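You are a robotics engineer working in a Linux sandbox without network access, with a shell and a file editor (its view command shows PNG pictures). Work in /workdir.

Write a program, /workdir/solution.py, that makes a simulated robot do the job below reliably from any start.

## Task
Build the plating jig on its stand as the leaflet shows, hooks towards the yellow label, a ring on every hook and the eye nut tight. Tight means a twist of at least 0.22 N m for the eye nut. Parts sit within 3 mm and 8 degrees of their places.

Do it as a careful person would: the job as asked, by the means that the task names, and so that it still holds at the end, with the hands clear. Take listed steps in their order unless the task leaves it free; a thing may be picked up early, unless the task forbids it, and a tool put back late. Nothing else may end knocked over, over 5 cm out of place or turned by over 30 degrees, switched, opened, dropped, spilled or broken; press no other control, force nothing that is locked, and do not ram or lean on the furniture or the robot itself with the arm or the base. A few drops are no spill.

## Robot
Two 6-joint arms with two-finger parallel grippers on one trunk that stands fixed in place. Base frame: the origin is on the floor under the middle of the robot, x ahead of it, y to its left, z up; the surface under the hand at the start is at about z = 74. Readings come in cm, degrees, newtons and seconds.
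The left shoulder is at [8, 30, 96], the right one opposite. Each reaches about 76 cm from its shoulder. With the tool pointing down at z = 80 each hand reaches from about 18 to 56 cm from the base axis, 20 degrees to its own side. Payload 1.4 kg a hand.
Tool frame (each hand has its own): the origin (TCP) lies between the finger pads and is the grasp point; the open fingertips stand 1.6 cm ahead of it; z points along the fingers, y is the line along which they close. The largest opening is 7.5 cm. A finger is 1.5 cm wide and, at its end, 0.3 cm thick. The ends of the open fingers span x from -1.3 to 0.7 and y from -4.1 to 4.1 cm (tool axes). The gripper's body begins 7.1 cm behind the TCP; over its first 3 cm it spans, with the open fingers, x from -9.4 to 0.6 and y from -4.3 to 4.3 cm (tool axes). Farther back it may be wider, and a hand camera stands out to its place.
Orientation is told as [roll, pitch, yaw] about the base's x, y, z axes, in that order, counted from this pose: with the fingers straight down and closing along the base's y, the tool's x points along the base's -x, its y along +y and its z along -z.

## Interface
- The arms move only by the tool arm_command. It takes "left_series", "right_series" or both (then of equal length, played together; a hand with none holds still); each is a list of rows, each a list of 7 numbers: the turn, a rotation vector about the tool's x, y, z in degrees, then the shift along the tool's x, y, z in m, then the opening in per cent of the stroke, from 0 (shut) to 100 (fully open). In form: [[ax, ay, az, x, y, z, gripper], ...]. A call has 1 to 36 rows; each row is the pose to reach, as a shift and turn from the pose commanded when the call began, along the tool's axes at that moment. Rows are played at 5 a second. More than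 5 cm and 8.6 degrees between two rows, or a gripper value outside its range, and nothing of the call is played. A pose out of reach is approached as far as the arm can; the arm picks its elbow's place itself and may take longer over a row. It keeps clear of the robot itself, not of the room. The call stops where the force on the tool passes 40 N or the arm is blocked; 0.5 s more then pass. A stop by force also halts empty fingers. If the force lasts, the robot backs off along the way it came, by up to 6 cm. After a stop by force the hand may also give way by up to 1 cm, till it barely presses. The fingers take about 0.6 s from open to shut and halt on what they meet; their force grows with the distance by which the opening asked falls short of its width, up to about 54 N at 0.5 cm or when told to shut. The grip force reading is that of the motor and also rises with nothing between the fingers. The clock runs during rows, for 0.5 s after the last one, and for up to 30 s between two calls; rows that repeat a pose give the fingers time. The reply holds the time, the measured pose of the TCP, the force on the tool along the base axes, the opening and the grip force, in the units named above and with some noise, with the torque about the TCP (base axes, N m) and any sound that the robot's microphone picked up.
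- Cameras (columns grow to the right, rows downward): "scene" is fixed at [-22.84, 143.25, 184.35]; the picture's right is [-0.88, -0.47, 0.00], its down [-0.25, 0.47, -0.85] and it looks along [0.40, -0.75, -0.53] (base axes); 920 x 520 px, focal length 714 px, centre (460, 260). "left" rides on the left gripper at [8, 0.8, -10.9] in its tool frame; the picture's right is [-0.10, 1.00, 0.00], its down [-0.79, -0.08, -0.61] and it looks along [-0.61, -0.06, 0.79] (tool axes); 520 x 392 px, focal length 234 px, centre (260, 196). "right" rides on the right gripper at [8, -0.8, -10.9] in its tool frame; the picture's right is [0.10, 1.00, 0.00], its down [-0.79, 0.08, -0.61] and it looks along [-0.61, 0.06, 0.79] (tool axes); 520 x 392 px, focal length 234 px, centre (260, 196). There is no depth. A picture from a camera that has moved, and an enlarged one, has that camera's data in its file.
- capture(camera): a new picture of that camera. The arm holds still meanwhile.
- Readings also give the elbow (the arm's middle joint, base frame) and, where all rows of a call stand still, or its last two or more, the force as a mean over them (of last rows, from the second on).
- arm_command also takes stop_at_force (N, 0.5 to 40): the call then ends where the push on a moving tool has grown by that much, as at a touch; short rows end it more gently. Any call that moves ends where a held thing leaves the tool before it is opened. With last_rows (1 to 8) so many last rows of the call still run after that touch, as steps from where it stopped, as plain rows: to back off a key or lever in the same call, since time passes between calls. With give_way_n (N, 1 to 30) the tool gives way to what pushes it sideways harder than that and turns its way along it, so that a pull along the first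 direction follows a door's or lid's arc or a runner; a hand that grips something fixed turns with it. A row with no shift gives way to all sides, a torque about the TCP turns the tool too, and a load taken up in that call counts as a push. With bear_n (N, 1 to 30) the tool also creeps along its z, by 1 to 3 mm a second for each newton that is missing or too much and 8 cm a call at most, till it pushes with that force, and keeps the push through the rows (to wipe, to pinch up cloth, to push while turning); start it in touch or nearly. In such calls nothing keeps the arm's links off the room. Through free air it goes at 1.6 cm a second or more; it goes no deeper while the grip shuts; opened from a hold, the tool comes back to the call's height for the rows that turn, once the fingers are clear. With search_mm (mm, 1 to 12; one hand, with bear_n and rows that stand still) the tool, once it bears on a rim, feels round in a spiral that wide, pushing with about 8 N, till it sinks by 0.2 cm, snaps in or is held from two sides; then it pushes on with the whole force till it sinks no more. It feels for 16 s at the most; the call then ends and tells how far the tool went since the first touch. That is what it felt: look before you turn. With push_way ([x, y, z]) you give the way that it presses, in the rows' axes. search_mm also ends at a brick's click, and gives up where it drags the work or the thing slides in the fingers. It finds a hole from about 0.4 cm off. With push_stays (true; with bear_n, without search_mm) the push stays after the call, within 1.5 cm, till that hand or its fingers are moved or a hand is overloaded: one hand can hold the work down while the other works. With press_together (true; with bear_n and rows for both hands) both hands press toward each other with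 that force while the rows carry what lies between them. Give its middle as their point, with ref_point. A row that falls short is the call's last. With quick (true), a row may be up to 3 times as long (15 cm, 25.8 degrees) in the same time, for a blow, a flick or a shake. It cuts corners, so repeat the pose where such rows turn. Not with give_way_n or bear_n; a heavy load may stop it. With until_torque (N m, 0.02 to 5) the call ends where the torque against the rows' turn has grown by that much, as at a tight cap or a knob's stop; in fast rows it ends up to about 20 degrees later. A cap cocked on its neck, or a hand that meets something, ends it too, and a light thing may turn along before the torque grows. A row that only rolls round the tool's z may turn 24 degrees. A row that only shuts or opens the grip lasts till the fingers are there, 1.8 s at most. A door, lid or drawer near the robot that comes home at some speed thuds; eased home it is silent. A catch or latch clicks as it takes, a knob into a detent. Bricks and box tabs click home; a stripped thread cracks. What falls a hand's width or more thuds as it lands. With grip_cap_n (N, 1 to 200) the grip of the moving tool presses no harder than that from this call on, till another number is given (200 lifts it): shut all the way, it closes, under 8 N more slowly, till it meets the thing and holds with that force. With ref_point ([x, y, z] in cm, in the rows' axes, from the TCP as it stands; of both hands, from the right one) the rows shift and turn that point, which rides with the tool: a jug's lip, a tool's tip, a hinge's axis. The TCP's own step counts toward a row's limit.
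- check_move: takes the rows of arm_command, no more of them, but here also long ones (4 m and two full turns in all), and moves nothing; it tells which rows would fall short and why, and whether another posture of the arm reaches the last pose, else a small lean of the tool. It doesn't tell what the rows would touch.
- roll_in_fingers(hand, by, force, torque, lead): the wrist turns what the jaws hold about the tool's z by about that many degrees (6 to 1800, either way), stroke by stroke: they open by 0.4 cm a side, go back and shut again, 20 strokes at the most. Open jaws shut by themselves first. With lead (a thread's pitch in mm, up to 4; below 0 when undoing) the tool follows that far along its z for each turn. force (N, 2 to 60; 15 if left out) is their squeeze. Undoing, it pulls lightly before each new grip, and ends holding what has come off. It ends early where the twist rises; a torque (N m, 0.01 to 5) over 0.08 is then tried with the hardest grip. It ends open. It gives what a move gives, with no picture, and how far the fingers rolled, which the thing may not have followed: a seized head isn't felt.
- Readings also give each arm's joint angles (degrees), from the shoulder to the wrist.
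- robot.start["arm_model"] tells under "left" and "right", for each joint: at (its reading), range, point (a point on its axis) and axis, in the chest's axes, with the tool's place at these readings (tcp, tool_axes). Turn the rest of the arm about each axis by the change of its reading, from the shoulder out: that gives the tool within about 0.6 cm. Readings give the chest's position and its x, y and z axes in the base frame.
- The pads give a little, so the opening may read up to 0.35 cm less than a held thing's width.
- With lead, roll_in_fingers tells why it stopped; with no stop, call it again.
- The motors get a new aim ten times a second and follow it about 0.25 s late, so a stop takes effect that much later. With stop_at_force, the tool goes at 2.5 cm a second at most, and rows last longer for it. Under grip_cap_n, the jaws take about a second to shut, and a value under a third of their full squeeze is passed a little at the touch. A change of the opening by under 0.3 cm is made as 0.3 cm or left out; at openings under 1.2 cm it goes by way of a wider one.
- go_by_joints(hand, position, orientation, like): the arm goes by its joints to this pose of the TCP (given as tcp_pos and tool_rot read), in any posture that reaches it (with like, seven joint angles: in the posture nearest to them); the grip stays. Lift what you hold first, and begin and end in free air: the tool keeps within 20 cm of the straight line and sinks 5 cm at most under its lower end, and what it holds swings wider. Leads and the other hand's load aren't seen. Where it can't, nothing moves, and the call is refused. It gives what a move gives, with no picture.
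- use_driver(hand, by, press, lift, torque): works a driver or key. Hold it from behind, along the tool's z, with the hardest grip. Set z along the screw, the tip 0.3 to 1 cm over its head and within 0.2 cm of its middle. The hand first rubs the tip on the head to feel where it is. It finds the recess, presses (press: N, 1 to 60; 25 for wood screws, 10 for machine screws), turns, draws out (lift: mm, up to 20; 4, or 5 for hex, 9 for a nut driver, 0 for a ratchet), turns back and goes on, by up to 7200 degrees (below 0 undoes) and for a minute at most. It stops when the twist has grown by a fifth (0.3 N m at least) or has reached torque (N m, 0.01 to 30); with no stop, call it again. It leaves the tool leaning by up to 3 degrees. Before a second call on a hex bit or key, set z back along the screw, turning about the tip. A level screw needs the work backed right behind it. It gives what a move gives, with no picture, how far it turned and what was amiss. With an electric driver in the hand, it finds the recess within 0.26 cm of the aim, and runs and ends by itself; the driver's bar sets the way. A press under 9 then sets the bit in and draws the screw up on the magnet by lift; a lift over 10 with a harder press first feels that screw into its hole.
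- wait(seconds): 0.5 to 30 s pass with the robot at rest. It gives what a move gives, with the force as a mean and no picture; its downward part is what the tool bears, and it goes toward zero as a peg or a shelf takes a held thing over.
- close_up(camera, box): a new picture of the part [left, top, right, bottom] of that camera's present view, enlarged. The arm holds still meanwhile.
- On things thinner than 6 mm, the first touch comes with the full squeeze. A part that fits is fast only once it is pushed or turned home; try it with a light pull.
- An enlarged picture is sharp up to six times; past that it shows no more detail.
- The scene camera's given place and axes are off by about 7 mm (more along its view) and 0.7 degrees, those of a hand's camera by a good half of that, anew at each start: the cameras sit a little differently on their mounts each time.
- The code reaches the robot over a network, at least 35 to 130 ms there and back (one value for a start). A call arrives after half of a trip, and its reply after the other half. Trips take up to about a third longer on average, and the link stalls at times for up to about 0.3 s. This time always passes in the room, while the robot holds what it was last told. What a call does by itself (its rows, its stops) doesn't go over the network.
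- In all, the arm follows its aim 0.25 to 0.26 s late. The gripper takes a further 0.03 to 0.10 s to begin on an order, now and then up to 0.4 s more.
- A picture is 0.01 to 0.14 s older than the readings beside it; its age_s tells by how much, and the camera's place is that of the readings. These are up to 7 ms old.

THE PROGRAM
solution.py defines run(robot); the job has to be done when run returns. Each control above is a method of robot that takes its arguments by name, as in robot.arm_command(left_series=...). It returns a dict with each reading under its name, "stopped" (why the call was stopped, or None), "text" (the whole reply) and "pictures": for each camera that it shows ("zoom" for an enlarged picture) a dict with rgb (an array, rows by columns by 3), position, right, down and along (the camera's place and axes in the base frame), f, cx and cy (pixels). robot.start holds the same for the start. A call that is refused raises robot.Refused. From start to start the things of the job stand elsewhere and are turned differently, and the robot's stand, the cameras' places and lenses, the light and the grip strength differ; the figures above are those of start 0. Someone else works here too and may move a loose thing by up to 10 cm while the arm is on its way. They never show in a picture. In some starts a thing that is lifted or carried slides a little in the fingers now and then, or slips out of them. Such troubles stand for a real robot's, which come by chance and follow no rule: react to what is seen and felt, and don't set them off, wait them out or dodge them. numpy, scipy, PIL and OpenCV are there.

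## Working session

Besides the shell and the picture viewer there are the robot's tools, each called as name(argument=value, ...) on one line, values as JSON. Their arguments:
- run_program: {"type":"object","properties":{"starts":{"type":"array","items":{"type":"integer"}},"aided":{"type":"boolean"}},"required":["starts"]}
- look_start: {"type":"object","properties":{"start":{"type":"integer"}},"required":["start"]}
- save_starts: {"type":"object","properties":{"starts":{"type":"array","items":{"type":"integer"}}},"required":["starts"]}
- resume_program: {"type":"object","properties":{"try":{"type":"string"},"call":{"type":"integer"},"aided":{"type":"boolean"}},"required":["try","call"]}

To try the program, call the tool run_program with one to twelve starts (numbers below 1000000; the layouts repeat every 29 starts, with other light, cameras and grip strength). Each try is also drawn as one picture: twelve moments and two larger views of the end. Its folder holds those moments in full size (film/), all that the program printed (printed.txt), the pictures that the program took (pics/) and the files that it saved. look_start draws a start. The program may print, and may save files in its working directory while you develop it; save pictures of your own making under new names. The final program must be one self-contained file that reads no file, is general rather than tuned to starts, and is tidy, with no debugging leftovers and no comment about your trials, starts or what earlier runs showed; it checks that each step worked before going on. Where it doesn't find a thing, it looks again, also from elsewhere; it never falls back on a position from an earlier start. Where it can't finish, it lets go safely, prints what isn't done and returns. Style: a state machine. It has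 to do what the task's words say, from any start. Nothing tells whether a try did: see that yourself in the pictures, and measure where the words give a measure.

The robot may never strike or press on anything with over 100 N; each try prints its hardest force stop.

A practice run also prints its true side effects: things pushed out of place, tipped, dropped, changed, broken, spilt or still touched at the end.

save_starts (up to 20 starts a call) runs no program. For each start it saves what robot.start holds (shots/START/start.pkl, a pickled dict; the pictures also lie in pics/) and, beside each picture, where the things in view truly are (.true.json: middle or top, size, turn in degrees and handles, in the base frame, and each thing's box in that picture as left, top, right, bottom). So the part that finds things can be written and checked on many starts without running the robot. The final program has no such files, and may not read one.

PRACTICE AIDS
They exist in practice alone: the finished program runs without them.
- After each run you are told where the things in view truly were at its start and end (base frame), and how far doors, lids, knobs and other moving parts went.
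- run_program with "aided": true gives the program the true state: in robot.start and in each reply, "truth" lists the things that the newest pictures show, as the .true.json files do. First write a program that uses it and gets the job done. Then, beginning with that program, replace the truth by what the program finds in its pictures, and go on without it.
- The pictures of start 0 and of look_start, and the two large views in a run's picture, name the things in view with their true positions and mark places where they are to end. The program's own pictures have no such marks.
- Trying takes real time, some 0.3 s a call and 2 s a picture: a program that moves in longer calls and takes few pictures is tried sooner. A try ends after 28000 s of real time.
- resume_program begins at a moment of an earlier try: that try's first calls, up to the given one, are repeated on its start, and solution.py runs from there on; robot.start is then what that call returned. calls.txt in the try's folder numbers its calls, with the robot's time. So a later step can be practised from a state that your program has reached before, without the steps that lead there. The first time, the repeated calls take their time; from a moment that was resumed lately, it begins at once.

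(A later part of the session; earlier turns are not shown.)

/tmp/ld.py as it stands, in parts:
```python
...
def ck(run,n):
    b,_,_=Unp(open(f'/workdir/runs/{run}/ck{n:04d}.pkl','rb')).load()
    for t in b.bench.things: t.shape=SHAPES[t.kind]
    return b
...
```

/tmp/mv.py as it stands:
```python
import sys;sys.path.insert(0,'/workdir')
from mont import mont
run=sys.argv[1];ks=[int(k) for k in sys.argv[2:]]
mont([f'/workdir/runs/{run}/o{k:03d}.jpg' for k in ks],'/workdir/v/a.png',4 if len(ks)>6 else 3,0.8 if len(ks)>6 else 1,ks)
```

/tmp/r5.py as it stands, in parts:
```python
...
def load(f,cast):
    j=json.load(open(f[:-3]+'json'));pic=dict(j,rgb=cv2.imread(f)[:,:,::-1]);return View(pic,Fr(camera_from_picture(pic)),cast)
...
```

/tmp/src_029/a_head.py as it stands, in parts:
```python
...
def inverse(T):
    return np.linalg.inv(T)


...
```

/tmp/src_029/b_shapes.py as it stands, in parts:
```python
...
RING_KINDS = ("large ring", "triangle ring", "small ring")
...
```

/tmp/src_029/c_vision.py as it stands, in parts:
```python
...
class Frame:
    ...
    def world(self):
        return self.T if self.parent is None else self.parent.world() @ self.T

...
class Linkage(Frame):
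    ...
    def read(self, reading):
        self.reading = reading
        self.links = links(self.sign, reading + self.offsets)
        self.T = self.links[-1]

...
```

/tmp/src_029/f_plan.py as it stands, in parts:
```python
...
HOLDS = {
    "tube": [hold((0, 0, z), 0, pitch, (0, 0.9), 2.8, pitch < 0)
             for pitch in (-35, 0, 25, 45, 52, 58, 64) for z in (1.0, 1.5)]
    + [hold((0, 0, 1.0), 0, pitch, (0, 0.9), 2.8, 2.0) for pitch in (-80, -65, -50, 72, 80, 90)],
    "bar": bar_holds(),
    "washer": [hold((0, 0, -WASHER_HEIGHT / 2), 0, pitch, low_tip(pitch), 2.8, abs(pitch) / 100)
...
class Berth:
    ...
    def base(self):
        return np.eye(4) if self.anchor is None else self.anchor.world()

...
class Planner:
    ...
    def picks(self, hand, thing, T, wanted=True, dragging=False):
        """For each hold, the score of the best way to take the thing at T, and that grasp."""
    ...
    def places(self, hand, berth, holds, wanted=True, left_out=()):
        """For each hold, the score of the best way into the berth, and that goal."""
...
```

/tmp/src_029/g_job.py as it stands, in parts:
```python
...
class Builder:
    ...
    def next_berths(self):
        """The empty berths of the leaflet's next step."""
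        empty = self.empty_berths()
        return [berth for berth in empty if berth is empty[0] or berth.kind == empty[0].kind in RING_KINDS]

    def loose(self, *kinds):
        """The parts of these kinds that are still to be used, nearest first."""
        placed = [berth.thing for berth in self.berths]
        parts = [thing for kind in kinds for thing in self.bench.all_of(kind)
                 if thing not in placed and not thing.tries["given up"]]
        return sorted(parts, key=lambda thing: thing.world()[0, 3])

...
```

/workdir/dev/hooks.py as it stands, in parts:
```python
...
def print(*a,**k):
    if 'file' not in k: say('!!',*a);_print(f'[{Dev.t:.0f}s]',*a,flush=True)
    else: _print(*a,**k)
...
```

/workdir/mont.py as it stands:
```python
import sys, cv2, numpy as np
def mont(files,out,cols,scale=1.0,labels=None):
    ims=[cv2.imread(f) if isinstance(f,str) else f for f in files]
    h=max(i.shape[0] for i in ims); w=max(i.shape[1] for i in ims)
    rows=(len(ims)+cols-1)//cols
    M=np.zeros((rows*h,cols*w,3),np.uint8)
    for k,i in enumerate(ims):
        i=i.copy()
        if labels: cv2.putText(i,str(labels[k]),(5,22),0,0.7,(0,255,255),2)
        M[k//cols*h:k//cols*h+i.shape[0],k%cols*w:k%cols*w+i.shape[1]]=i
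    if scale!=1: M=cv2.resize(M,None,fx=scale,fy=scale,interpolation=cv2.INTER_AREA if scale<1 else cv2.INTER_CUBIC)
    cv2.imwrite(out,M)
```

```bash
cd /workdir && sed -n 1030,1215p runs/029_start173/log.txt | grep -v -E 'stand ok|bar ok|tube ok' | cut -c1-180
```

```text
[1152s c595] == check_ring cpu 114
[1152s c596]   p241 r f1168 small ring ok q0.84 n90 s0 [-0.06 -0.11  0.06  0.2   0.43 -0.78]
[1152s c597]   p242 l f674 small ring ok q0.88 n51 s2 [ 0.02  0.02  0.    0.36 -1.46 -0.03]
[1152s c597] == choose cpu 114
[1152s c597]   plan left small ring [49.13  5.82 76.66] z [-0.   -0.58 -0.82] cost 0.03 w 0.4 to [47.71 47.78 96.01]
[1152s c597] == reach cpu 115
[1159s c598]   mv r 25 at [ 18.61 -36.85 103.72] miss [-0.06 -0.15 -0.01] 0.1 F [2.6, 1.5, 2.3] w 1.73 0.0
[1167s c600]   mv l 31 at [49.22  9.01 81.9 ] miss [ 0.07 -0.07  0.03] 0.1 F [-5.3, 1.5, 1.0] w 2.37 0.2
[1167s c601]   p243 l f727 rack ok q0.89 n481 s0 [ 0.09 -0.03  0.07 -0.08 -0.19  0.04]
[1167s c601]   p243 l f727 small ring ok q0.80 n46 s2 [-0.16 -0.03  0.05 -0.2  -6.29  0.19]
[1167s c601] == grasp cpu 116
[1170s c602]   mv l 8 at [48.62  7.66 79.76] miss [-0.05  0.1  -0.18] 0.2 F [4.6, -1.4, -2.1] w 2.37 0.0
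[1170s c603]   p244 l f668 rack ok q0.86 n481 s1 [ 0.13 -0.04  0.08 -0.13 -0.22 -0.08]
[1170s c603]   p244 l f668 small ring ok q0.69 n90 s5 [ 0.06  0.01  0.04  0.07  1.41 -0.74]
[1172s c604]   mv l 5 at [48.9   6.69 78.8 ] miss [ 0.04 -0.01  0.09] 0.1 F [-4.7, 2.6, 0.6] w 2.37 0.1
[1174s c605]   grip (0, 4) 0.35 56.1
[1174s c605] == lift cpu 116
[1176s c606]   mv l 6 at [48.85  6.57 81.92] miss [-0.05 -0.03  0.07] 0.3 F [0.2, -0.8, -3.0] w 0.35 56.0
[1176s c607]   p245 l f856 small ring ok q0.90 n78 s1 [-0.14 -0.1   0.07 -1.27  2.46 -2.18]
[1176s c607] == bring cpu 116
[1176s c607] == offer cpu 116
[1180s c608]   mv l 16 at [ 38.68   9.1  102.98] miss [-0.05 -0.04  0.15] 0.3 F [3.4, -1.1, 1.0] w 0.35 55.5
[1185s c609]   mv r 18 at [ 30.69 -10.13 105.1 ] miss [ 0.07 -0.1   0.21] 0.5 F [-0.1, -1.9, 1.0] w 1.73 0.1
[1185s c610]   p246 r f1159 small ring ok q0.94 n110 s2 [-0.07  0.03 -0.49  0.69  2.43  1.99]
[1185s c611]   p247 l f850 small ring ok q0.89 n87 s5 [-0.04 -0.15  0.21 -0.28 -1.82 -2.12]
[1185s c611]   plan right small ring [ 39.83   7.21 102.26] z [-0.25  0.84 -0.48] cost 0.43 w 0.4 to [47.72 47.77 96.  ]
[1185s c611] == reach cpu 117
[1188s c612]   mv r 13 at [ 42.01   1.53 104.12] miss [ 0.11 -0.09 -0.05] 0.3 F [-5.0, -0.6, -2.7] w 2.43 0.1
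[1188s c613]   p248 r f1029 small ring ok q0.88 n99 s2 [-0.03 -0.01  0.08 -1.85  0.61  1.17]
[1188s c613] == grasp cpu 117
[1190s c614]   mv r 5 at [ 41.46   3.82 103.25] miss [ 0.14 -0.04  0.05] 0.5 F [-5.9, -2.9, -2.3] w 2.43 0.1
[1190s c615]   p249 r f925 small ring ok q0.98 n59 s0 [-0.01 -0.01 -0.01 -0.17 -0.33 -0.05]
[1193s c616]   mv r 6 at [ 40.93   4.99 102.5 ] miss [ 0.02 -0.11  0.02] 0.2 F [6.8, 1.5, 1.7] w 2.43 0.1
[1194s c617]   grip (0, 4) 0.35 56.1
[1194s c617] == part_hands cpu 118
[1195s c618]   grip (1.7000000000000002, 3) 1.73 0.0
[1198s c619]   mv l 11 at [ 34.28  16.   103.27] miss [-0.07  0.04 -0.05] 0.3 F [1.1, -1.6, 0.7] w 1.73 0.1
[1203s c620]   mv l 19 at [ 19.38  38.17 104.44] miss [0.08 0.05 0.  ] 0.3 F [0.2, -0.3, -2.8] w 1.73 0.1
[1203s c621]   p250 r f868 small ring NO q0.00 n7 s0 [-0.09 -0.05  0.17 -0.19 -0.76  2.87]
[1203s c621] == bring cpu 118
[1203s c621] == offer cpu 118
[1208s c622]   mv r 16 at [44.98  8.04 89.55] miss [ 0.17 -0.1   0.16] 0.2 F [2.7, 3.3, -0.4] w 0.35 55.4
[1208s c623]   p251 r f868 small ring NO q0.75 n12 s1 [-0.12  0.01  0.11  0.96 -0.76  2.23]
[1208s c623]   plan left small ring [44.98 10.5  89.11] z [ 0.45 -0.74 -0.5 ] cost 0.33 w 0.4 to [47.72 47.77 96.  ]
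[1208s c623] == reach cpu 119
[1214s c624]   mv l 22 at [42.23 15.69 91.83] miss [-0.08  0.04 -0.07] 0.2 F [-0.1, 0.8, 2.2] w 2.43 0.0
[1214s c625]   p252 l f1065 small ring ok q0.77 n124 s2 [-0.15  0.01 -0.23  0.8   1.63 -1.74]
[1214s c625] == grasp cpu 119
[1216s c626]   mv l 5 at [43.43 13.9  90.65] miss [ 0.04 -0.   -0.01] 0.4 F [-2.7, 1.4, -0.3] w 2.43 0.0
[1216s c627]   p253 l f954 small ring ok q0.78 n50 s4 [-0.22 -0.07  0.19  1.94 -0.81  1.43]
[1218s c628]   mv l 6 at [44.02 12.73 90.35] miss [ 0.24 -0.01  0.19] 0.6 F [-2.6, 0.5, 1.0] w 2.43 0.0
[1220s c629]   mv l 9 at [43.96 12.73 90.23] miss [ 0.14 -0.02  0.05] 0.2 F [-2.9, 1.8, 0.9] w 2.43 0.1
[1222s c630]   grip (0, 4) 0.35 56.2
[1222s c630] == part_hands cpu 120
[1223s c631]   grip (1.7000000000000002, 3) 1.73 0.1
[1226s c632]   mv r 10 at [42.85  1.27 93.55] miss [ 0.06 -0.19  0.01] 0.3 F [3.0, 3.6, -0.9] w 1.73 0.1
[1232s c633]   mv r 24 at [ 18.66 -36.82 103.88] miss [-0.07 -0.07  0.1 ] 0.2 F [0.9, -0.7, -2.5] w 1.73 0.1
[1232s c634]   p254 l f881 small ring ok q0.96 n28 s2 [-0.19 -0.1   0.09 -0.   -1.54 -4.42]
[1232s c634] == bring cpu 120
[1232s c634] == offer cpu 120
[1235s c635]   mv l 11 at [40.72  9.66 86.64] miss [ 0.06 -0.1   0.06] 0.2 F [-3.4, 0.0, 0.0] w 0.35 55.7
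[1240s c636]   mv r 17 at [32.6   0.28 96.77] miss [ 0.03 -0.08  0.08] 0.3 F [-1.6, -3.7, -0.9] w 1.73 0.1
[1240s c637]   p255 r f1168 small ring ok q0.87 n127 s4 [ 0.07 -0.23 -0.26  1.1   2.37  3.87]
[1240s c638]   p256 l f893 small ring ok q0.90 n31 s5 [-0.06 -0.09  0.03 -0.36  0.19 -2.21]
[1240s c638]   plan right small ring [40.93  7.08 86.22] z [-0.12  0.82 -0.56] cost 0.13 w 0.4 to [47.72 47.77 96.01]
[1240s c638] == reach cpu 121
[1243s c639]   mv r 12 at [41.71  1.45 88.48] miss [ 0.08 -0.15 -0.05] 0.4 F [-4.7, -1.5, -0.1] w 2.43 0.1
[1243s c640]   p257 r f1053 small ring ok q0.97 n104 s2 [ 0.02  0.04  0.07 -0.46  0.22  1.96]
[1243s c640] == grasp cpu 121
[1245s c641]   mv r 5 at [41.58  3.73 87.21] miss [ 0.06 -0.   -0.06] 0.2 F [-3.8, -1.9, 0.5] w 2.43 0.2
[1245s c642]   p258 r f944 small ring ok q0.92 n91 s2 [-0.01  0.01  0.08 -1.06 -0.31  0.83]
[1247s c643]   mv r 5 at [41.44  4.8  86.66] miss [ 0.06 -0.15  0.12] 0.2 F [-4.2, -2.6, 1.1] w 2.43 0.1
[1249s c644]   grip (0, 4) 0.35 55.5
[1249s c644] == part_hands cpu 121
[1250s c645]   grip (1.7000000000000002, 3) 1.73 0.0
[1254s c646]   mv l 17 at [40.18 16.76 90.29] miss [-0.01 -0.03 -0.04] 0.1 F [-0.2, -1.5, -1.8] w 1.73 0.0
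[1259s c647]   mv l 21 at [ 19.29  38.05 104.43] miss [-0.01 -0.07 -0.02] 0.2 F [1.0, -1.0, 0.7] w 1.73 0.1
[1259s c648]   p259 r f898 small ring NO q0.00 n8 s0 [-0.05 -0.    0.13  1.82 -1.17  1.96]
[1259s c648] == bring cpu 122
[1259s c648] == offer cpu 122
[1264s c649]   mv r 9 at [ 35.53  -2.69 101.39] miss [-0.02 -0.22 -0.  ] 0.2 F [2.4, 1.6, 0.4] w 0.35 55.9
[1264s c650]   p260 r f898 small ring NO q0.92 n12 s0 [-0.09 -0.02  0.08  0.82 -0.2   1.91]
[1264s c650]   plan left small ring [ 34.78  -0.51 101.61] z [ 0.4  -0.74 -0.54] cost 0.30 w 0.4 to [47.72 47.77 96.01]
[1264s c650] == reach cpu 123
[1269s c651]   mv l 20 at [ 32.06   4.4  104.96] miss [-0.09  0.04 -0.08] 0.3 F [-1.0, 0.8, 1.7] w 2.43 0.1
[1269s c652]   p261 l f1047 small ring ok q0.92 n95 s1 [-0.11 -0.04  0.24  2.14  0.85 -0.74]
[1269s c652] == grasp cpu 123
[1271s c653]   mv l 5 at [ 33.29   2.37 104.16] miss [ 0.11 -0.04  0.18] 0.5 F [-2.1, 2.5, -1.9] w 2.43 0.1
[1271s c654]   p262 l f928 small ring ok q0.82 n49 s1 [-0.05  0.03  0.1  -0.28  0.38  0.29]
[1273s c655]   mv l 5 at [ 33.78   1.41 103.12] miss [ 0.05  0.09 -0.09] 0.1 F [-1.4, 2.7, -1.3] w 2.43 0.1
[1274s c656]   grip (0, 4) 0.35 56.0
[1274s c656] == part_hands cpu 124
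[1276s c657]   grip (1.7000000000000002, 3) 1.76 0.1
[1281s c658]   mv r 24 at [ 36.62 -10.47 103.87] miss [-0.01 -0.13 -0.05] 0.1 F [-4.4, 1.8, -2.4] w 1.76 0.0
[1287s c659]   mv r 26 at [ 18.72 -36.85 103.97] miss [ 0.   -0.12  0.12] 0.2 F [0.6, 0.8, 2.6] w 1.76 0.1
[1287s c660]   p263 l f868 small ring ok q0.91 n53 s1 [-0.09 -0.06  0.07 -0.36 -0.41 -2.71]
[1287s c660] == bring cpu 124
[1287s c660] == offer cpu 124
[1287s c660] == put_aside cpu 124
[1287s c660] == bring cpu 126
[1296s c661]   mv l 29 at [29.28 14.01 80.9 ] miss [ 0.05  0.05 -0.  ] 0.3 F [-3.2, 1.3, 0.8] w 0.32 56.4
[1296s c661] == set_down cpu 126
[1296s c662]   p264 l f868 small ring ok q0.88 n56 s4 [-0.06 -0.08 -0.01 -1.25  1.32 -1.45]
[1298s c663]   mv l 7 at [28.99 14.13 77.95] miss [-0.22  0.14  0.01] 0.3 F [-0.3, 1.9, 4.0] w 0.32 56.1
[1298s c663] == release cpu 126
[1300s c664]   grip (1.7000000000000002, 3) 1.73 0.1
[1302s c665]   mv l 8 at [29.22 12.55 81.64] miss [-0.05 -0.02  0.02] 0.5 F [0.0, -0.5, -2.8] w 1.73 0.0
[1302s c665] == check cpu 126
[1302s c666]   p265 l f1095 small ring NO q0.00 n5 s0 [ 4.31  1.11 -0.02 -0.12 -0.41 -4.59]
[1306s c667]   mv l 15 at [ 19.34  38.18 104.43] miss [ 0.03  0.06 -0.02] 0.2 F [2.2, -1.5, 1.3] w 1.73 0.0
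[1311s c668]   mv r 19 at [21.18  4.44 91.19] miss [ 0.06 -0.12 -0.02] 0.2 F [-0.3, -3.5, -2.0] w 1.76 0.1
[1311s c669]   p266 r f1159 small ring NO q0.05 n90 s0 [ 0.43 -0.31  0.04  0.08  0.01  1.69]
[1316s c670]   mv r 19 at [ 18.62 -36.83 103.93] miss [-0.1  -0.1   0.08] 0.3 F [3.1, 1.4, 2.4] w 1.76 0.0
[1319s c671]   mv l 13 at [29.26 14.16 86.59] miss [ 0.09  0.11 -0.04] 0.2 F [-2.7, 2.5, 0.1] w 1.73 0.1
[1319s c672]   p267 l f1159 small ring NO q0.21 n152 s5 [ 0.37 -1.75  0.03 -0.06 -0.04  4.72]
[1322s c673]   mv l 10 at [22.6  16.   88.65] miss [-0.03 -0.02 -0.01] 0.2 F [2.1, -1.5, 1.4] w 1.73 0.2
[1322s c674]   p268 l f1168 small ring ok q0.81 n154 s11 [-0.28 -0.98 -1.23 -0.27 -0.85 37.02]
[1322s c674] == choose cpu 128
[1322s c674]   plan right small ring [29.09 13.93 75.55] z [-0.05  0.62 -0.79] cost 0.03 w 0.4 to [47.74 47.8  96.01]
[1322s c674] == reach cpu 129
[1327s c675]   mv l 13 at [ 19.31  38.07 104.58] miss [-0.01 -0.07  0.09] 0.2 F [0.6, -1.8, -3.0] w 1.73 0.0
[1332s c676]   mv r 22 at [29.14  9.48 80.19] miss [ 0.02 -0.22  0.11] 0.4 F [-2.8, -3.7, 1.4] w 2.34 0.2
[1332s c677]   p269 r f1157 small ring NO q0.00 n0 s0 [ 3.08  1.93  1.07  1.76 -0.78 -3.29]
[1332s c677] !! reach: the small ring does not show before the hand
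[1332s c677] == recover cpu 129
[1332s c677] == choose cpu 129
[1332s c677] == search cpu 129
[1338s c678]   mv r 22 at [ 18.61 -36.71 103.94] miss [-0.1  -0.01  0.08] 0.2 F [0.7, 1.1, 1.3] w 2.34 0.0
[1342s c679]   mv l 19 at [24.54 22.38 97.62] miss [-0.14  0.01  0.02] 0.7 F [-2.7, 1.5, -2.1] w 1.73 0.0
[1342s c680]   p270 l f234 stand NO q0.00 n0 s0 [0. 0. 0. 0. 0. 0.]
[1342s c680]   p270 l f234 bar NO q0.00 n0 s0 [0. 0. 0. 0. 0. 0.]
[1342s c680]   p270 l f234 bar NO q0.00 n0 s0 [0. 0. 0. 0. 0. 0.]
[1342s c680]   p270 l f234 bar NO q0.00 n0 s0 [0. 0. 0. 0. 0. 0.]
[1342s c680]   p270 l f234 tube NO q0.00 n0 s0 [0. 0. 0. 0. 0. 0.]
[1342s c680]   p270 l f234 tube NO q0.00 n0 s0 [0. 0. 0. 0. 0. 0.]
[1342s c680]   p270 l f234 tube NO q0.00 n0 s0 [0. 0. 0. 0. 0. 0.]
[1342s c682]   p272 l f1159 small ring ok q0.77 n115 s0 [-0.04  0.12  0.15 -0.03  0.   -0.04]
[1342s c682] == choose cpu 129
[1342s c682] == rethink cpu 130
[1342s c682] == choose cpu 130
[1342s c682] == rethink cpu 130
[1342s c682] == choose cpu 130
[1342s c682] == start_afresh cpu 130
[1342s c682] == choose cpu 130
[1342s c682] == search cpu 130
[1342s c683]   p273 l f234 stand NO q0.00 n0 s0 [0. 0. 0. 0. 0. 0.]
[1342s c683]   p273 l f234 bar NO q0.00 n0 s0 [0. 0. 0. 0. 0. 0.]
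[1342s c683]   p273 l f234 bar NO q0.00 n0 s0 [0. 0. 0. 0. 0. 0.]
[1342s c683]   p273 l f234 bar NO q0.00 n0 s0 [0. 0. 0. 0. 0. 0.]
[1342s c683]   p273 l f234 tube NO q0.00 n0 s0 [0. 0. 0. 0. 0. 0.]
[1342s c683]   p273 l f234 tube NO q0.00 n0 s0 [0. 0. 0. 0. 0. 0.]
[1342s c683]   p273 l f234 tube NO q0.00 n0 s0 [0. 0. 0. 0. 0. 0.]
[1342s c685]   p275 l f1168 small ring ok q0.73 n116 s0 [ 0.01  0.07  0.1  -0.01 -0.   -0.36]
[1342s c685] == choose cpu 130
[1342s c685] == rethink cpu 130
[1342s c685] == choose cpu 130
[1342s c685] == rethink cpu 131
[1342s c685] == choose cpu 131
[1342s c685] == rethink cpu 131
[1342s c685] == choose cpu 131
[1342s c685] == start_afresh cpu 131
[1342s c685] == choose cpu 131
[1342s c685] == search cpu 131
[1342s c686]   p276 l f234 stand NO q0.00 n0 s0 [0. 0. 0. 0. 0. 0.]
[1342s c686]   p276 l f234 bar NO q0.00 n0 s0 [0. 0. 0. 0. 0. 0.]
[1342s c686]   p276 l f234 bar NO q0.00 n0 s0 [0. 0. 0. 0. 0. 0.]
[1342s c686]   p276 l f234 bar NO q0.00 n0 s0 [0. 0. 0. 0. 0. 0.]
[1342s c686]   p276 l f234 tube NO q0.00 n0 s0 [0. 0. 0. 0. 0. 0.]
[1342s c686]   p276 l f234 tube NO q0.00 n0 s0 [0. 0. 0. 0. 0. 0.]
[1342s c686]   p276 l f234 tube NO q0.00 n0 s0 [0. 0. 0. 0. 0. 0.]
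[1342s c688]   p278 l f1168 small ring ok q0.91 n115 s0 [ 0.04 -0.09 -0.05  0.   -0.02 -0.29]
[1342s c688] == choose cpu 131
[1342s c688] == rethink cpu 131
[1342s c688] == choose cpu 131
[1342s c688] == rethink cpu 131
[1342s c688] == choose cpu 131
[1342s c688] == rethink cpu 131
[1342s c688] == choose cpu 131
[1342s c688] == give_up cpu 131
[1342s c688] == choose cpu 131
[1342s c688] == review cpu 132
[1350s c689]   mv l 20 at [ 32.16  44.85 104.99] miss [-0.01  0.05 -0.02] 0.2 F [1.2, -0.1, 1.1] w 1.73 0.1
[1350s c690]   p279 l f1159 small ring ok q0.96 n112 s0 [ 0.07  0.04  0.03 -0.24 -1.31 -1.23]
```

```bash
cd /workdir && cat /tmp/ld.py; cat dev/off.py; sed -n 425,463p src/c_vision.py; grep -n "HOOK_PROFILE\|DIP_X\|RING_SLOTS\|def ring_shape\|\"small ring\"" src/b_shapes.py src/a_head.py | head -20; grep -n "def rotation_vector\|def nudge\|def pose\b\|def pose(\|def apart\|def between\|def step_of" -A6 src/a_head.py | head -70
```

```text
import sys,glob,pickle,os
src=''.join(open(f).read() for f in sorted(glob.glob('/workdir/src/*.py')))
__name__='sol'
exec(compile(src,'sol','exec'))
np.set_printoptions(precision=2,suppress=True,linewidth=200)
class Unp(pickle.Unpickler):
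    def find_class(s,mod,name):
        if name=='Spy': return Dummy
        return globals()[name] if name in globals() and not mod.startswith(('numpy','scipy','builtins','collections')) else super().find_class(mod,name)
class Dummy: pass
def ck(run,n):
    b,_,_=Unp(open(f'/workdir/runs/{run}/ck{n:04d}.pkl','rb')).load()
    for t in b.bench.things: t.shape=SHAPES[t.kind]
    return b
def stream(path):
    f=open(path,'rb')
    while True:
        try: yield pickle.load(f)
        except EOFError: return
def six(T): return step_of(T)*[1,1,1,57.296,57.296,57.296]
import sys,glob,pickle,json,os,time
src=''.join(open(f).read() for f in sorted(glob.glob('/workdir/src/*.py')))
open('/tmp/off_src.py','w').write(src);exec(compile(src,'/tmp/off_src.py','exec'))
sys.path.insert(0,'/workdir');from mont import mont
np.set_printoptions(precision=2,suppress=True,linewidth=200)
def records(run,name='fits.pkl'):
    f=open(f'/workdir/runs/{run}/{name}','rb');out=[]
    while 1:
        try: out.append(pickle.load(f))
        except EOFError: return out
class Fr:
    def __init__(s,T): s.T=T
    def world(s): return s.T
def view_of(run,r):
    f=sorted(glob.glob(f'/workdir/runs/{run}/pics/*.png'),key=lambda f:int(os.path.basename(f).split('_')[0]))[r['n']+2];j=json.load(open(f[:-3]+'json'))
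    return View(dict(rgb=cv2.imread(f)[:,:,::-1],f=j['f'],cx=j['cx'],cy=j['cy']),Fr(r['camera']),r['cast'])
def others_of(r):
    o=[(SHAPES[k],T) for k,T in r['things']]
    for w,fr in r['hands']: o+=[(hand_shape(round(w,1)),fr[-1])]+[(s,fr[k]) for k,s in LINK_SHAPES.items()]
    return o
def draw(v,shape,T,others,col=(255,0,255),im=None,gap=6):
    im=np.ascontiguousarray(v.rgb[:,:,::-1].astype(np.uint8)) if im is None else im
    for p in v.project(outline(v,shape,T,others,gap)[0]): cv2.rectangle(im,(int(p[0]-.5),int(p[1]-.5)),(int(p[0]+.5),int(p[1]+.5)),col,-1)
    return im
def crop(v,im,shape,T,size=260):
    p=v.project(carry(T,shape.corners));c=(p.max(0)+p.min(0))/2;h=min(np.ptp(p,axis=0).max()/2+15,200)
    M=np.array([[-size/2/h,0,size/2+c[0]*size/2/h],[0,-size/2/h,size/2+c[1]*size/2/h]]);return cv2.warpAffine(im,M,(size,size),flags=cv2.INTER_LINEAR)
        self.T = self.links[-1]

    def correct(self, errors):
        self.offsets = self.offsets + np.degrees(errors)
        self.read(self.reading)

    def own_effect(self, origin):
        base, senses = self.parent.world(), (-self.sign, 1, 1, 1, self.sign, self.sign)
        columns = []
        for link, axis, sense in zip(self.links, JOINT_AXES, senses):
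            T = base @ link
            columns.append(np.r_[np.cross(T[:3, 3] - origin, T[:3, axis]), T[:3, axis]] * sense)
        return np.array(columns).T


class Thing(Frame):
    """A frame with a shape. Its slack tells how far it may have moved on its parent since it was last seen."""

    def __init__(self, belief, kind, parent, T, doubt):
        self.kind, self.shape, self.tries = kind, SHAPES[kind], Counter()
        super().__init__(belief, parent, T, doubt)

    def put(self, parent, T, doubt, slack=None):
        super().put(parent, T, doubt)
        self.slack, self.put_at = doubt if slack is None else slack, T
        self.lost = self.sought = self.guessed = self.propped = False

    def lose(self, last_seen):
        self.put(None, last_seen, spread(1.0, 10.0))
        self.lost = True

    def support(self):
        return "table" if self.parent is None else self.parent.kind

    def wrenched(self, T):
        """Degrees by which a held thing at the world pose T would have turned against the faces of the fingers."""
        across = (inverse(self.parent.world()) @ T)[1, :3]
        return math.degrees(math.acos(np.clip(across @ self.put_at[1, :3], -1, 1)))

src/b_shapes.py:111:HOOK_PROFILE = ((-0.5, 1.04), (-1.59, 1.04), (-2.18, 0.42), (-2.88, 0.42), (-3.68, 1.28))
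src/b_shapes.py:112:DIP_X, DIP_Z = -2.53, 0.42
src/b_shapes.py:122:        for stretch in zip(HOOK_PROFILE, HOOK_PROFILE[1:]):
src/b_shapes.py:166:    "small ring": Shape(wire=(upright_circle(1.5), 0.2, "brass"), slim=0.2, rough=0.03),
src/b_shapes.py:169:RING_KINDS = ("large ring", "triangle ring", "small ring")
src/b_shapes.py:170:RING_SLOTS = [(kind, shift((slot - 1.5) * SLOT_PITCH, (1 - row) * ROW_PITCH, RACK_FLOOR - SHAPES[kind].corners[0, 2]))
44:def rotation_vector(R):
45-    axis = np.array([R[2, 1] - R[1, 2], R[0, 2] - R[2, 0], R[1, 0] - R[0, 1]]) / 2
46-    sine, cosine = np.linalg.norm(axis), (np.trace(R) - 1) / 2
47-    if sine < 1e-6:
48-        return axis if cosine > 0 else cv2.Rodrigues(np.ascontiguousarray(R))[0].ravel()
49-    return axis * math.atan2(sine, cosine) / sine
50-
--
73:def pose(R, p):
74-    T = np.eye(4)
75-    T[:3, :3], T[:3, 3] = R, p
76-    return T
77-
78-
79-def inverse(T):
--
89:def nudge(step):
90-    """Pose of a small step: three shifts and a rotation vector in radians."""
91-    return pose(rotation(step[3:]), step[:3])
92-
93-
94:def step_of(T):
95-    return np.r_[T[:3, 3], rotation_vector(T[:3, :3])]
96-
97-
98:def apart(A, B):
99-    """Distance and angle between two poses."""
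100-    step = step_of(inverse(A) @ B)
101-    return np.linalg.norm(step[:3]), math.degrees(np.linalg.norm(step[3:]))
102-
103-
104-def spread(*sigmas):
```

```bash
cd /workdir && grep -n -E 'plan|== (search|inspect|review|start_afresh|give_up|offer|put_aside|rethink|unhook)|!!|large ring' runs/029_start171/log.txt | cut -c1-170 | awk 'NR>0' | sed -n '1,140p' | grep -v "^.*p[0-9]* [lr] f.*q0\.[89].* s[012] \[.* -\?[0-3]\.[0-9]* *\]$"
```

```text
80:[56s c59]   plan left tube [48.59 40.58 77.  ] z [ 0.67 -0.51 -0.53] cost 0.00 w 2.8 to [50.18 24.55 78.61]
125:[112s c89]   plan left bar [69.7 52.9 74. ] z [ 0.6   0.48 -0.64] cost 0.20 w 2.8 to [43.6  49.08 74.  ]
151:[155s c105]   plan left washer [59.93 20.83 74.25] z [ 0.62  0.25 -0.74] cost 0.42 w 2.8 to [35.85 35.9  74.25]
176:[192s c121]   plan left bar [32.41 61.38 74.  ] z [ 0.74 -0.19 -0.64] cost 0.20 w 2.8 to [50.22 24.67 81.6 ]
214:[231s c144]   plan right large ring [36.96  2.28 77.34] z [-0.    0.09 -1.  ] cost 0.13 w 0.49 to [47.46 12.5  80.26]
222:[240s c148]   p71 r f572 large ring ok q0.77 n92 s1 [-0.06 -0.12 -0.19 -0.18  2.22 -0.13]
227:[245s c152]   p72 r f679 large ring NO q1.00 n10 s1 [-0.06  0.42  0.22  5.78  1.54  0.44]
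235:[252s c156]   p74 l f741 large ring ok q0.73 n117 s0 [ 0.23 -0.1  -0.03  0.31  0.1  -0.01]
239:[252s c158]   p76 r f426 large ring NO q0.00 n8 s0 [-0.03  0.16  0.3   5.03  0.91  1.53]
244:[262s c162]   p77 l f750 large ring ok q0.66 n109 s0 [ 0.04 -0.11 -0.08  0.01  0.16 -0.69]
246:[262s c163]   p78 r f440 large ring NO q0.00 n16 s1 [-0.03  0.04  0.02  0.37 -0.04  1.2 ]
256:[269s c168]   p80 r f675 large ring ok q0.74 n117 s6 [-0.13  0.1   0.05  1.14  0.37  1.82]
258:[269s c168]   plan left large ring [40.98  2.03 77.34] z [-0.13 -0.71 -0.69] cost 0.36 w 0.49 to [47.61 36.22 80.34]
263:[281s c171]   p81 l f555 large ring ok q0.72 n95 s12 [-0.32 -0.09 -0.43  0.38 -0.53 -3.45]
267:[283s c173]   p82 l f490 large ring ok q0.68 n91 s7 [-0.15 -0.    0.01  0.21 -0.55 -1.11]
272:[289s c177]   p83 l f593 large ring ok q0.72 n109 s3 [ 0.16 -0.02 -0.05 -0.39 -3.06  6.42]
280:[306s c182]   p85 r f805 large ring ok q0.84 n118 s14 [ 0.29  0.09  0.16 -2.58 -4.72  0.43]
284:[306s c184]   p87 l f449 large ring ok q0.76 n92 s5 [ 0.2  -0.19  0.26 -1.51 -7.48 -0.49]
292:[306s c188]   p91 l f418 large ring ok q0.78 n77 s7 [ 0.03  0.07 -0.02  0.43 -2.28  0.03]
300:[306s c192]   p95 l f448 large ring ok q0.83 n81 s9 [ 0.04  0.06 -0.04  2.16 -2.18 -0.  ]
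304:[318s c195]   p96 r f848 large ring ok q0.79 n120 s1 [ 0.18 -0.06  0.01  0.45  1.05  0.29]
306:[318s c196]   p97 l f451 large ring ok q0.77 n81 s3 [ 0.01  0.01  0.04 -0.77 -1.55 -0.39]
316:[325s c201]   p99 l f568 large ring ok q0.65 n114 s1 [-0.06 -0.03 -0.01  0.5  -0.53  0.63]
318:[325s c201]   plan right large ring [45.26  2.   77.33] z [ 0.47  0.11 -0.88] cost 0.58 w 0.49 to [47.57 20.26 80.3 ]
332:[341s c210]   p102 r f678 large ring ok q0.85 n101 s3 [ 0.11  0.1   0.03  1.38  0.56 -3.68]
340:[350s c214]   p104 l f1168 large ring ok q0.93 n133 s7 [-0.01  0.05 -0.33  0.24 -0.94 -2.23]
344:[350s c216]   p106 r f434 large ring NO q0.59 n66 s1 [ 0.05 -0.08 -0.04 -1.    0.92 -2.4 ]
350:[362s c221]   p107 l f996 large ring ok q0.76 n123 s8 [ 0.44 -0.13 -0.18 -0.38 -2.36 -5.4 ]
352:[362s c222]   p108 r f437 large ring ok q0.84 n50 s10 [-0.01  0.11  0.07  0.87 -0.21 -1.45]
360:[370s c226]   p109 l f1168 large ring ok q0.77 n153 s1 [ 0.32 -0.04 -0.07 -0.58 -1.3  -1.73]
364:[370s c227]   plan left large ring [49.51  2.   77.33] z [ 0.47 -0.33 -0.82] cost 0.58 w 0.49 to [47.66 28.23 80.25]
369:[381s c230]   p111 l f623 large ring ok q0.74 n109 s2 [ 0.19 -0.09  0.01  0.    3.59  0.03]
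373:[383s c232]   p112 l f565 large ring ok q0.73 n95 s1 [ 0.01 -0.02  0.03  0.07  0.25 -0.22]
379:[392s c237]   p113 l f671 large ring ok q0.81 n89 s6 [ 0.39  0.07 -0.1   2.05 -4.68  7.1 ]
387:[403s c241]   p115 r f848 large ring ok q0.80 n132 s11 [ 0.17 -0.15  0.11  0.2  -0.59  3.28]
391:[403s c243]   p117 l f426 large ring ok q0.76 n25 s7 [ 0.1  -0.13  0.01  0.33 -0.1   1.55]
395:[410s c246]   p118 r f838 large ring ok q0.77 n126 s2 [ 0.16 -0.05  0.07 -0.5  -1.07  2.32]
397:[410s c247]   p119 l f449 large ring ok q0.73 n37 s0 [-0.05  0.05  0.14 -1.08 -0.02  0.49]
407:[418s c252]   p121 l f659 large ring ok q0.78 n95 s1 [-0.04 -0.16  0.04  0.09  0.49 -0.33]
409:[418s c252] == review cpu 57
412:[421s c254]   p122 l f750 large ring ok q0.63 n144 s1 [ 0.07  0.05  0.05  0.28 -2.76  0.83]
414:[421s c254] == review cpu 57
419:[424s c256] == review cpu 58
425:[432s c259] == review cpu 58
430:[435s c261]   plan left tube [29.62 20.48 77.  ] z [ 0.22 -0.82 -0.53] cost 0.00 w 2.8 to [50.04 24.25 86.21]
469:[479s c285]   plan left bar [43.84 48.91 74.  ] z [-0.  0. -1.] cost 0.00 w 2.8 to [41.36 54.22 74.  ]
494:[516s c301]   plan left bar [41.27 54.16 74.  ] z [ 0.73  0.09 -0.68] cost 0.20 w 2.8 to [50.18 24.34 89.22]
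532:[558s c324]   plan right triangle ring [49.6  -5.7  76.66] z [-0.    0.64 -0.77] cost 0.33 w 0.41 to [47.55 12.31 87.74]
575:[599s c348]   plan left triangle ring [41.19 -5.76 76.65] z [ 0.   -0.64 -0.77] cost 0.33 w 0.41 to [47.61 28.19 87.75]
619:[643s c372]   plan left triangle ring [36.99 -5.78 76.64] z [-0.38 -0.26 -0.89] cost 0.68 w 0.41 to [47.68 20.26 87.73]
667:[709s c401]   plan right triangle ring [45.39 -5.77 76.65] z [ 0.54 -0.15 -0.83] cost 0.99 w 0.41 to [47.94 36.29 87.76]
712:[755s c426] == review cpu 91
713:[755s c426] !! going to look: there is no free way
717:[765s c428]   plan left triangle ring [48.12 36.32 87.9 ] z [ 0.29 -0.31 -0.91] cost 0.19 w 0.41 to [47.92 36.31 87.79]
728:[776s c434] == unhook cpu 97
762:[802s c453] == review cpu 100
767:[809s c455] == review cpu 101
771:[809s c456] == review cpu 101
775:[809s c457] == review cpu 102
781:[819s c460]   plan left tube [35.98 18.58 77.  ] z [ 0.27 -0.74 -0.62] cost 0.00 w 2.8 to [50.2  24.3  93.71]
818:[858s c482]   plan left bar [49.43 56.76 73.99] z [-0.19  0.46 -0.87] cost 0.00 w 2.8 to [51.04 58.01 74.  ]
843:[896s c498]   plan left bar [50.97 58.07 74.01] z [-0.17  0.67 -0.72] cost 0.20 w 2.8 to [50.25 24.37 96.75]
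879:[936s c519]   plan right small ring [ 45.43 -13.6   76.64] z [ 0.   -0.09 -1.  ] cost 0.33 w 0.4 to [47.56 12.35 95.91]
923:[973s c543]   plan right small ring [ 49.61 -13.59  76.65] z [ 0.24 -0.1  -0.96] cost 0.40 w 0.4 to [47.61 20.26 96.08]
929:[980s c545] !! grasp: the small ring is not as it was seen
932:[980s c545]   plan right small ring [ 49.39 -13.59  76.64] z [-0.05  0.57 -0.82] cost 0.40 w 0.4 to [47.61 20.26 96.08]
976:[1028s c570]   plan left small ring [ 41.22 -13.63  76.64] z [ 0.13 -0.71 -0.69] cost 0.66 w 0.4 to [47.57 36.18 96.14]
1022:[1087s c596]   plan left small ring [ 37.01 -13.65  76.64] z [-0.13 -0.71 -0.69] cost 0.66 w 0.4 to [47.66 28.22 96.14]
1068:[1146s c623] == review cpu 138
1073:[1153s c625] == review cpu 139
1077:[1153s c626] == review cpu 139
1081:[1153s c627] == review cpu 139
1087:[1162s c630]   plan left washer [35.82 35.63 74.25] z [ 0.46 -0.35 -0.82] cost 0.35 w 2.8 to [50.23 24.25 98.63]
1118:[1194s c648]   plan left nut [29.15  1.27 74.  ] z [ 0.17 -0.72 -0.67] cost 1.50 w 3.45 to [50.23 24.27 99.54]
1309:[1504s c782] == inspect cpu 145
1336:[1524s c799]   p316 l f1168 large ring ok q0.79 n163 s10 [  0.02   0.03  -0.02  -0.49  -0.44 -25.77]
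1345:[1529s c803] !! The jig is built.
```

```bash
cd /workdir && cat > /tmp/t171.py <<'EOF'
import pickle,numpy as np
np.set_printoptions(precision=2,suppress=True,linewidth=200)
def stream(p):
    f=open(p,'rb')
    while True:
        try: yield pickle.load(f)
        except Exception: return
last=None
for call,t,state,truth in stream('runs/029_start171/truths.pkl'):
    L=truth if isinstance(truth,list) else sum(truth.values(),[])
    for x in L:
        if 'large ring' in str(x.get('name','')) and abs(x['middle'][1]-35.5)<1.5:
            k=(tuple(np.round(x['middle'],1)),x.get('turned',x.get('turn')))
            if k!=last: print(call,t,state,{a:b for a,b in x.items() if a!='box'})
            last=k
EOF
python /tmp/t171.py | cut -c1-220 | tail -30; python /tmp/mv.py 029_start171 99 122 316
```

```text
Traceback (most recent call last):
  File "/tmp/t171.py", line 12, in <module>
    if 'large ring' in str(x.get('name','')) and abs(x['middle'][1]-35.5)<1.5:
                                                     ~^^^^^^^^^^
KeyError: 'middle'
```

```bash
cd /workdir && cat > /tmp/t173.py <<'EOF'
exec(open('/tmp/ld.py').read())
import time
b=ck('029_start173',597);P=b.planner;berths=b.next_berths();ring=b.loose('small ring')[0];berth=berths[0]
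holds=HOLDS['small ring']
def desc(h):
    T=inverse(h.pose);return 'skew %.0f cost %.2f centre %s'%(np.degrees(np.arcsin(abs(T[2,0]))),h.cost,T[:3,3])
for hand in b.bench.hands:
    pl,goals=P.places(hand,berth,holds,left_out=[ring]);pk=P.picks(hand,ring,ring.world())[0]
    print(hand.side,'placeable',np.isfinite(pl).sum(),'pickable',np.isfinite(pk).sum(),'of',len(holds))
    for k in np.argsort(-pl)[:12]:
        if np.isfinite(pl[k]): print('  ',desc(holds[k]),'pl %.2f pk %.2f'%(pl[k],pk[k]),'z',(berth.base()@goals[k]@holds[k].pose)[:3,2],'x',(berth.base()@goals[k]@holds[k].pose)[:3,0])
for kind in RING_KINDS:
    print(kind,Counter(round(np.degrees(np.arccos(min(1,abs(inverse(h.pose)[1,0]))))) for h in HOLDS[kind]))
EOF
python /tmp/t173.py
```

```text
left placeable 4 pickable 47 of 62
   skew 75 cost 2.28 centre [-0.1   1.45  1.74] pl 14.88 pk -inf z [ 0.98  0.19 -0.02] x [-0.11  0.5  -0.86]
   skew 75 cost 2.28 centre [-0.1  -1.45  1.74] pl 14.86 pk -inf z [ 0.97 -0.25 -0.02] x [-0.14 -0.5  -0.86]
   skew 60 cost 1.72 centre [-0.1  1.3  2.1] pl 14.68 pk -inf z [ 0.88  0.47 -0.02] x [-0.03 -0.   -1.  ]
   skew 33 cost 0.99 centre [0.58 1.06 1.81] pl 13.81 pk -inf z [ 0.58 -0.56 -0.59] x [ 0.37 -0.47  0.81]
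right placeable 0 pickable 40 of 62
large ring Counter({15: 22, 30: 18, 0: 14, 90: 6, 75: 6, 60: 6, 45: 4})
triangle ring Counter({15: 116, 30: 80, 0: 70, 45: 56, 90: 14, 75: 14, 60: 14})
small ring Counter({15: 24, 30: 14, 0: 14, 45: 4, 60: 4, 75: 2})
```

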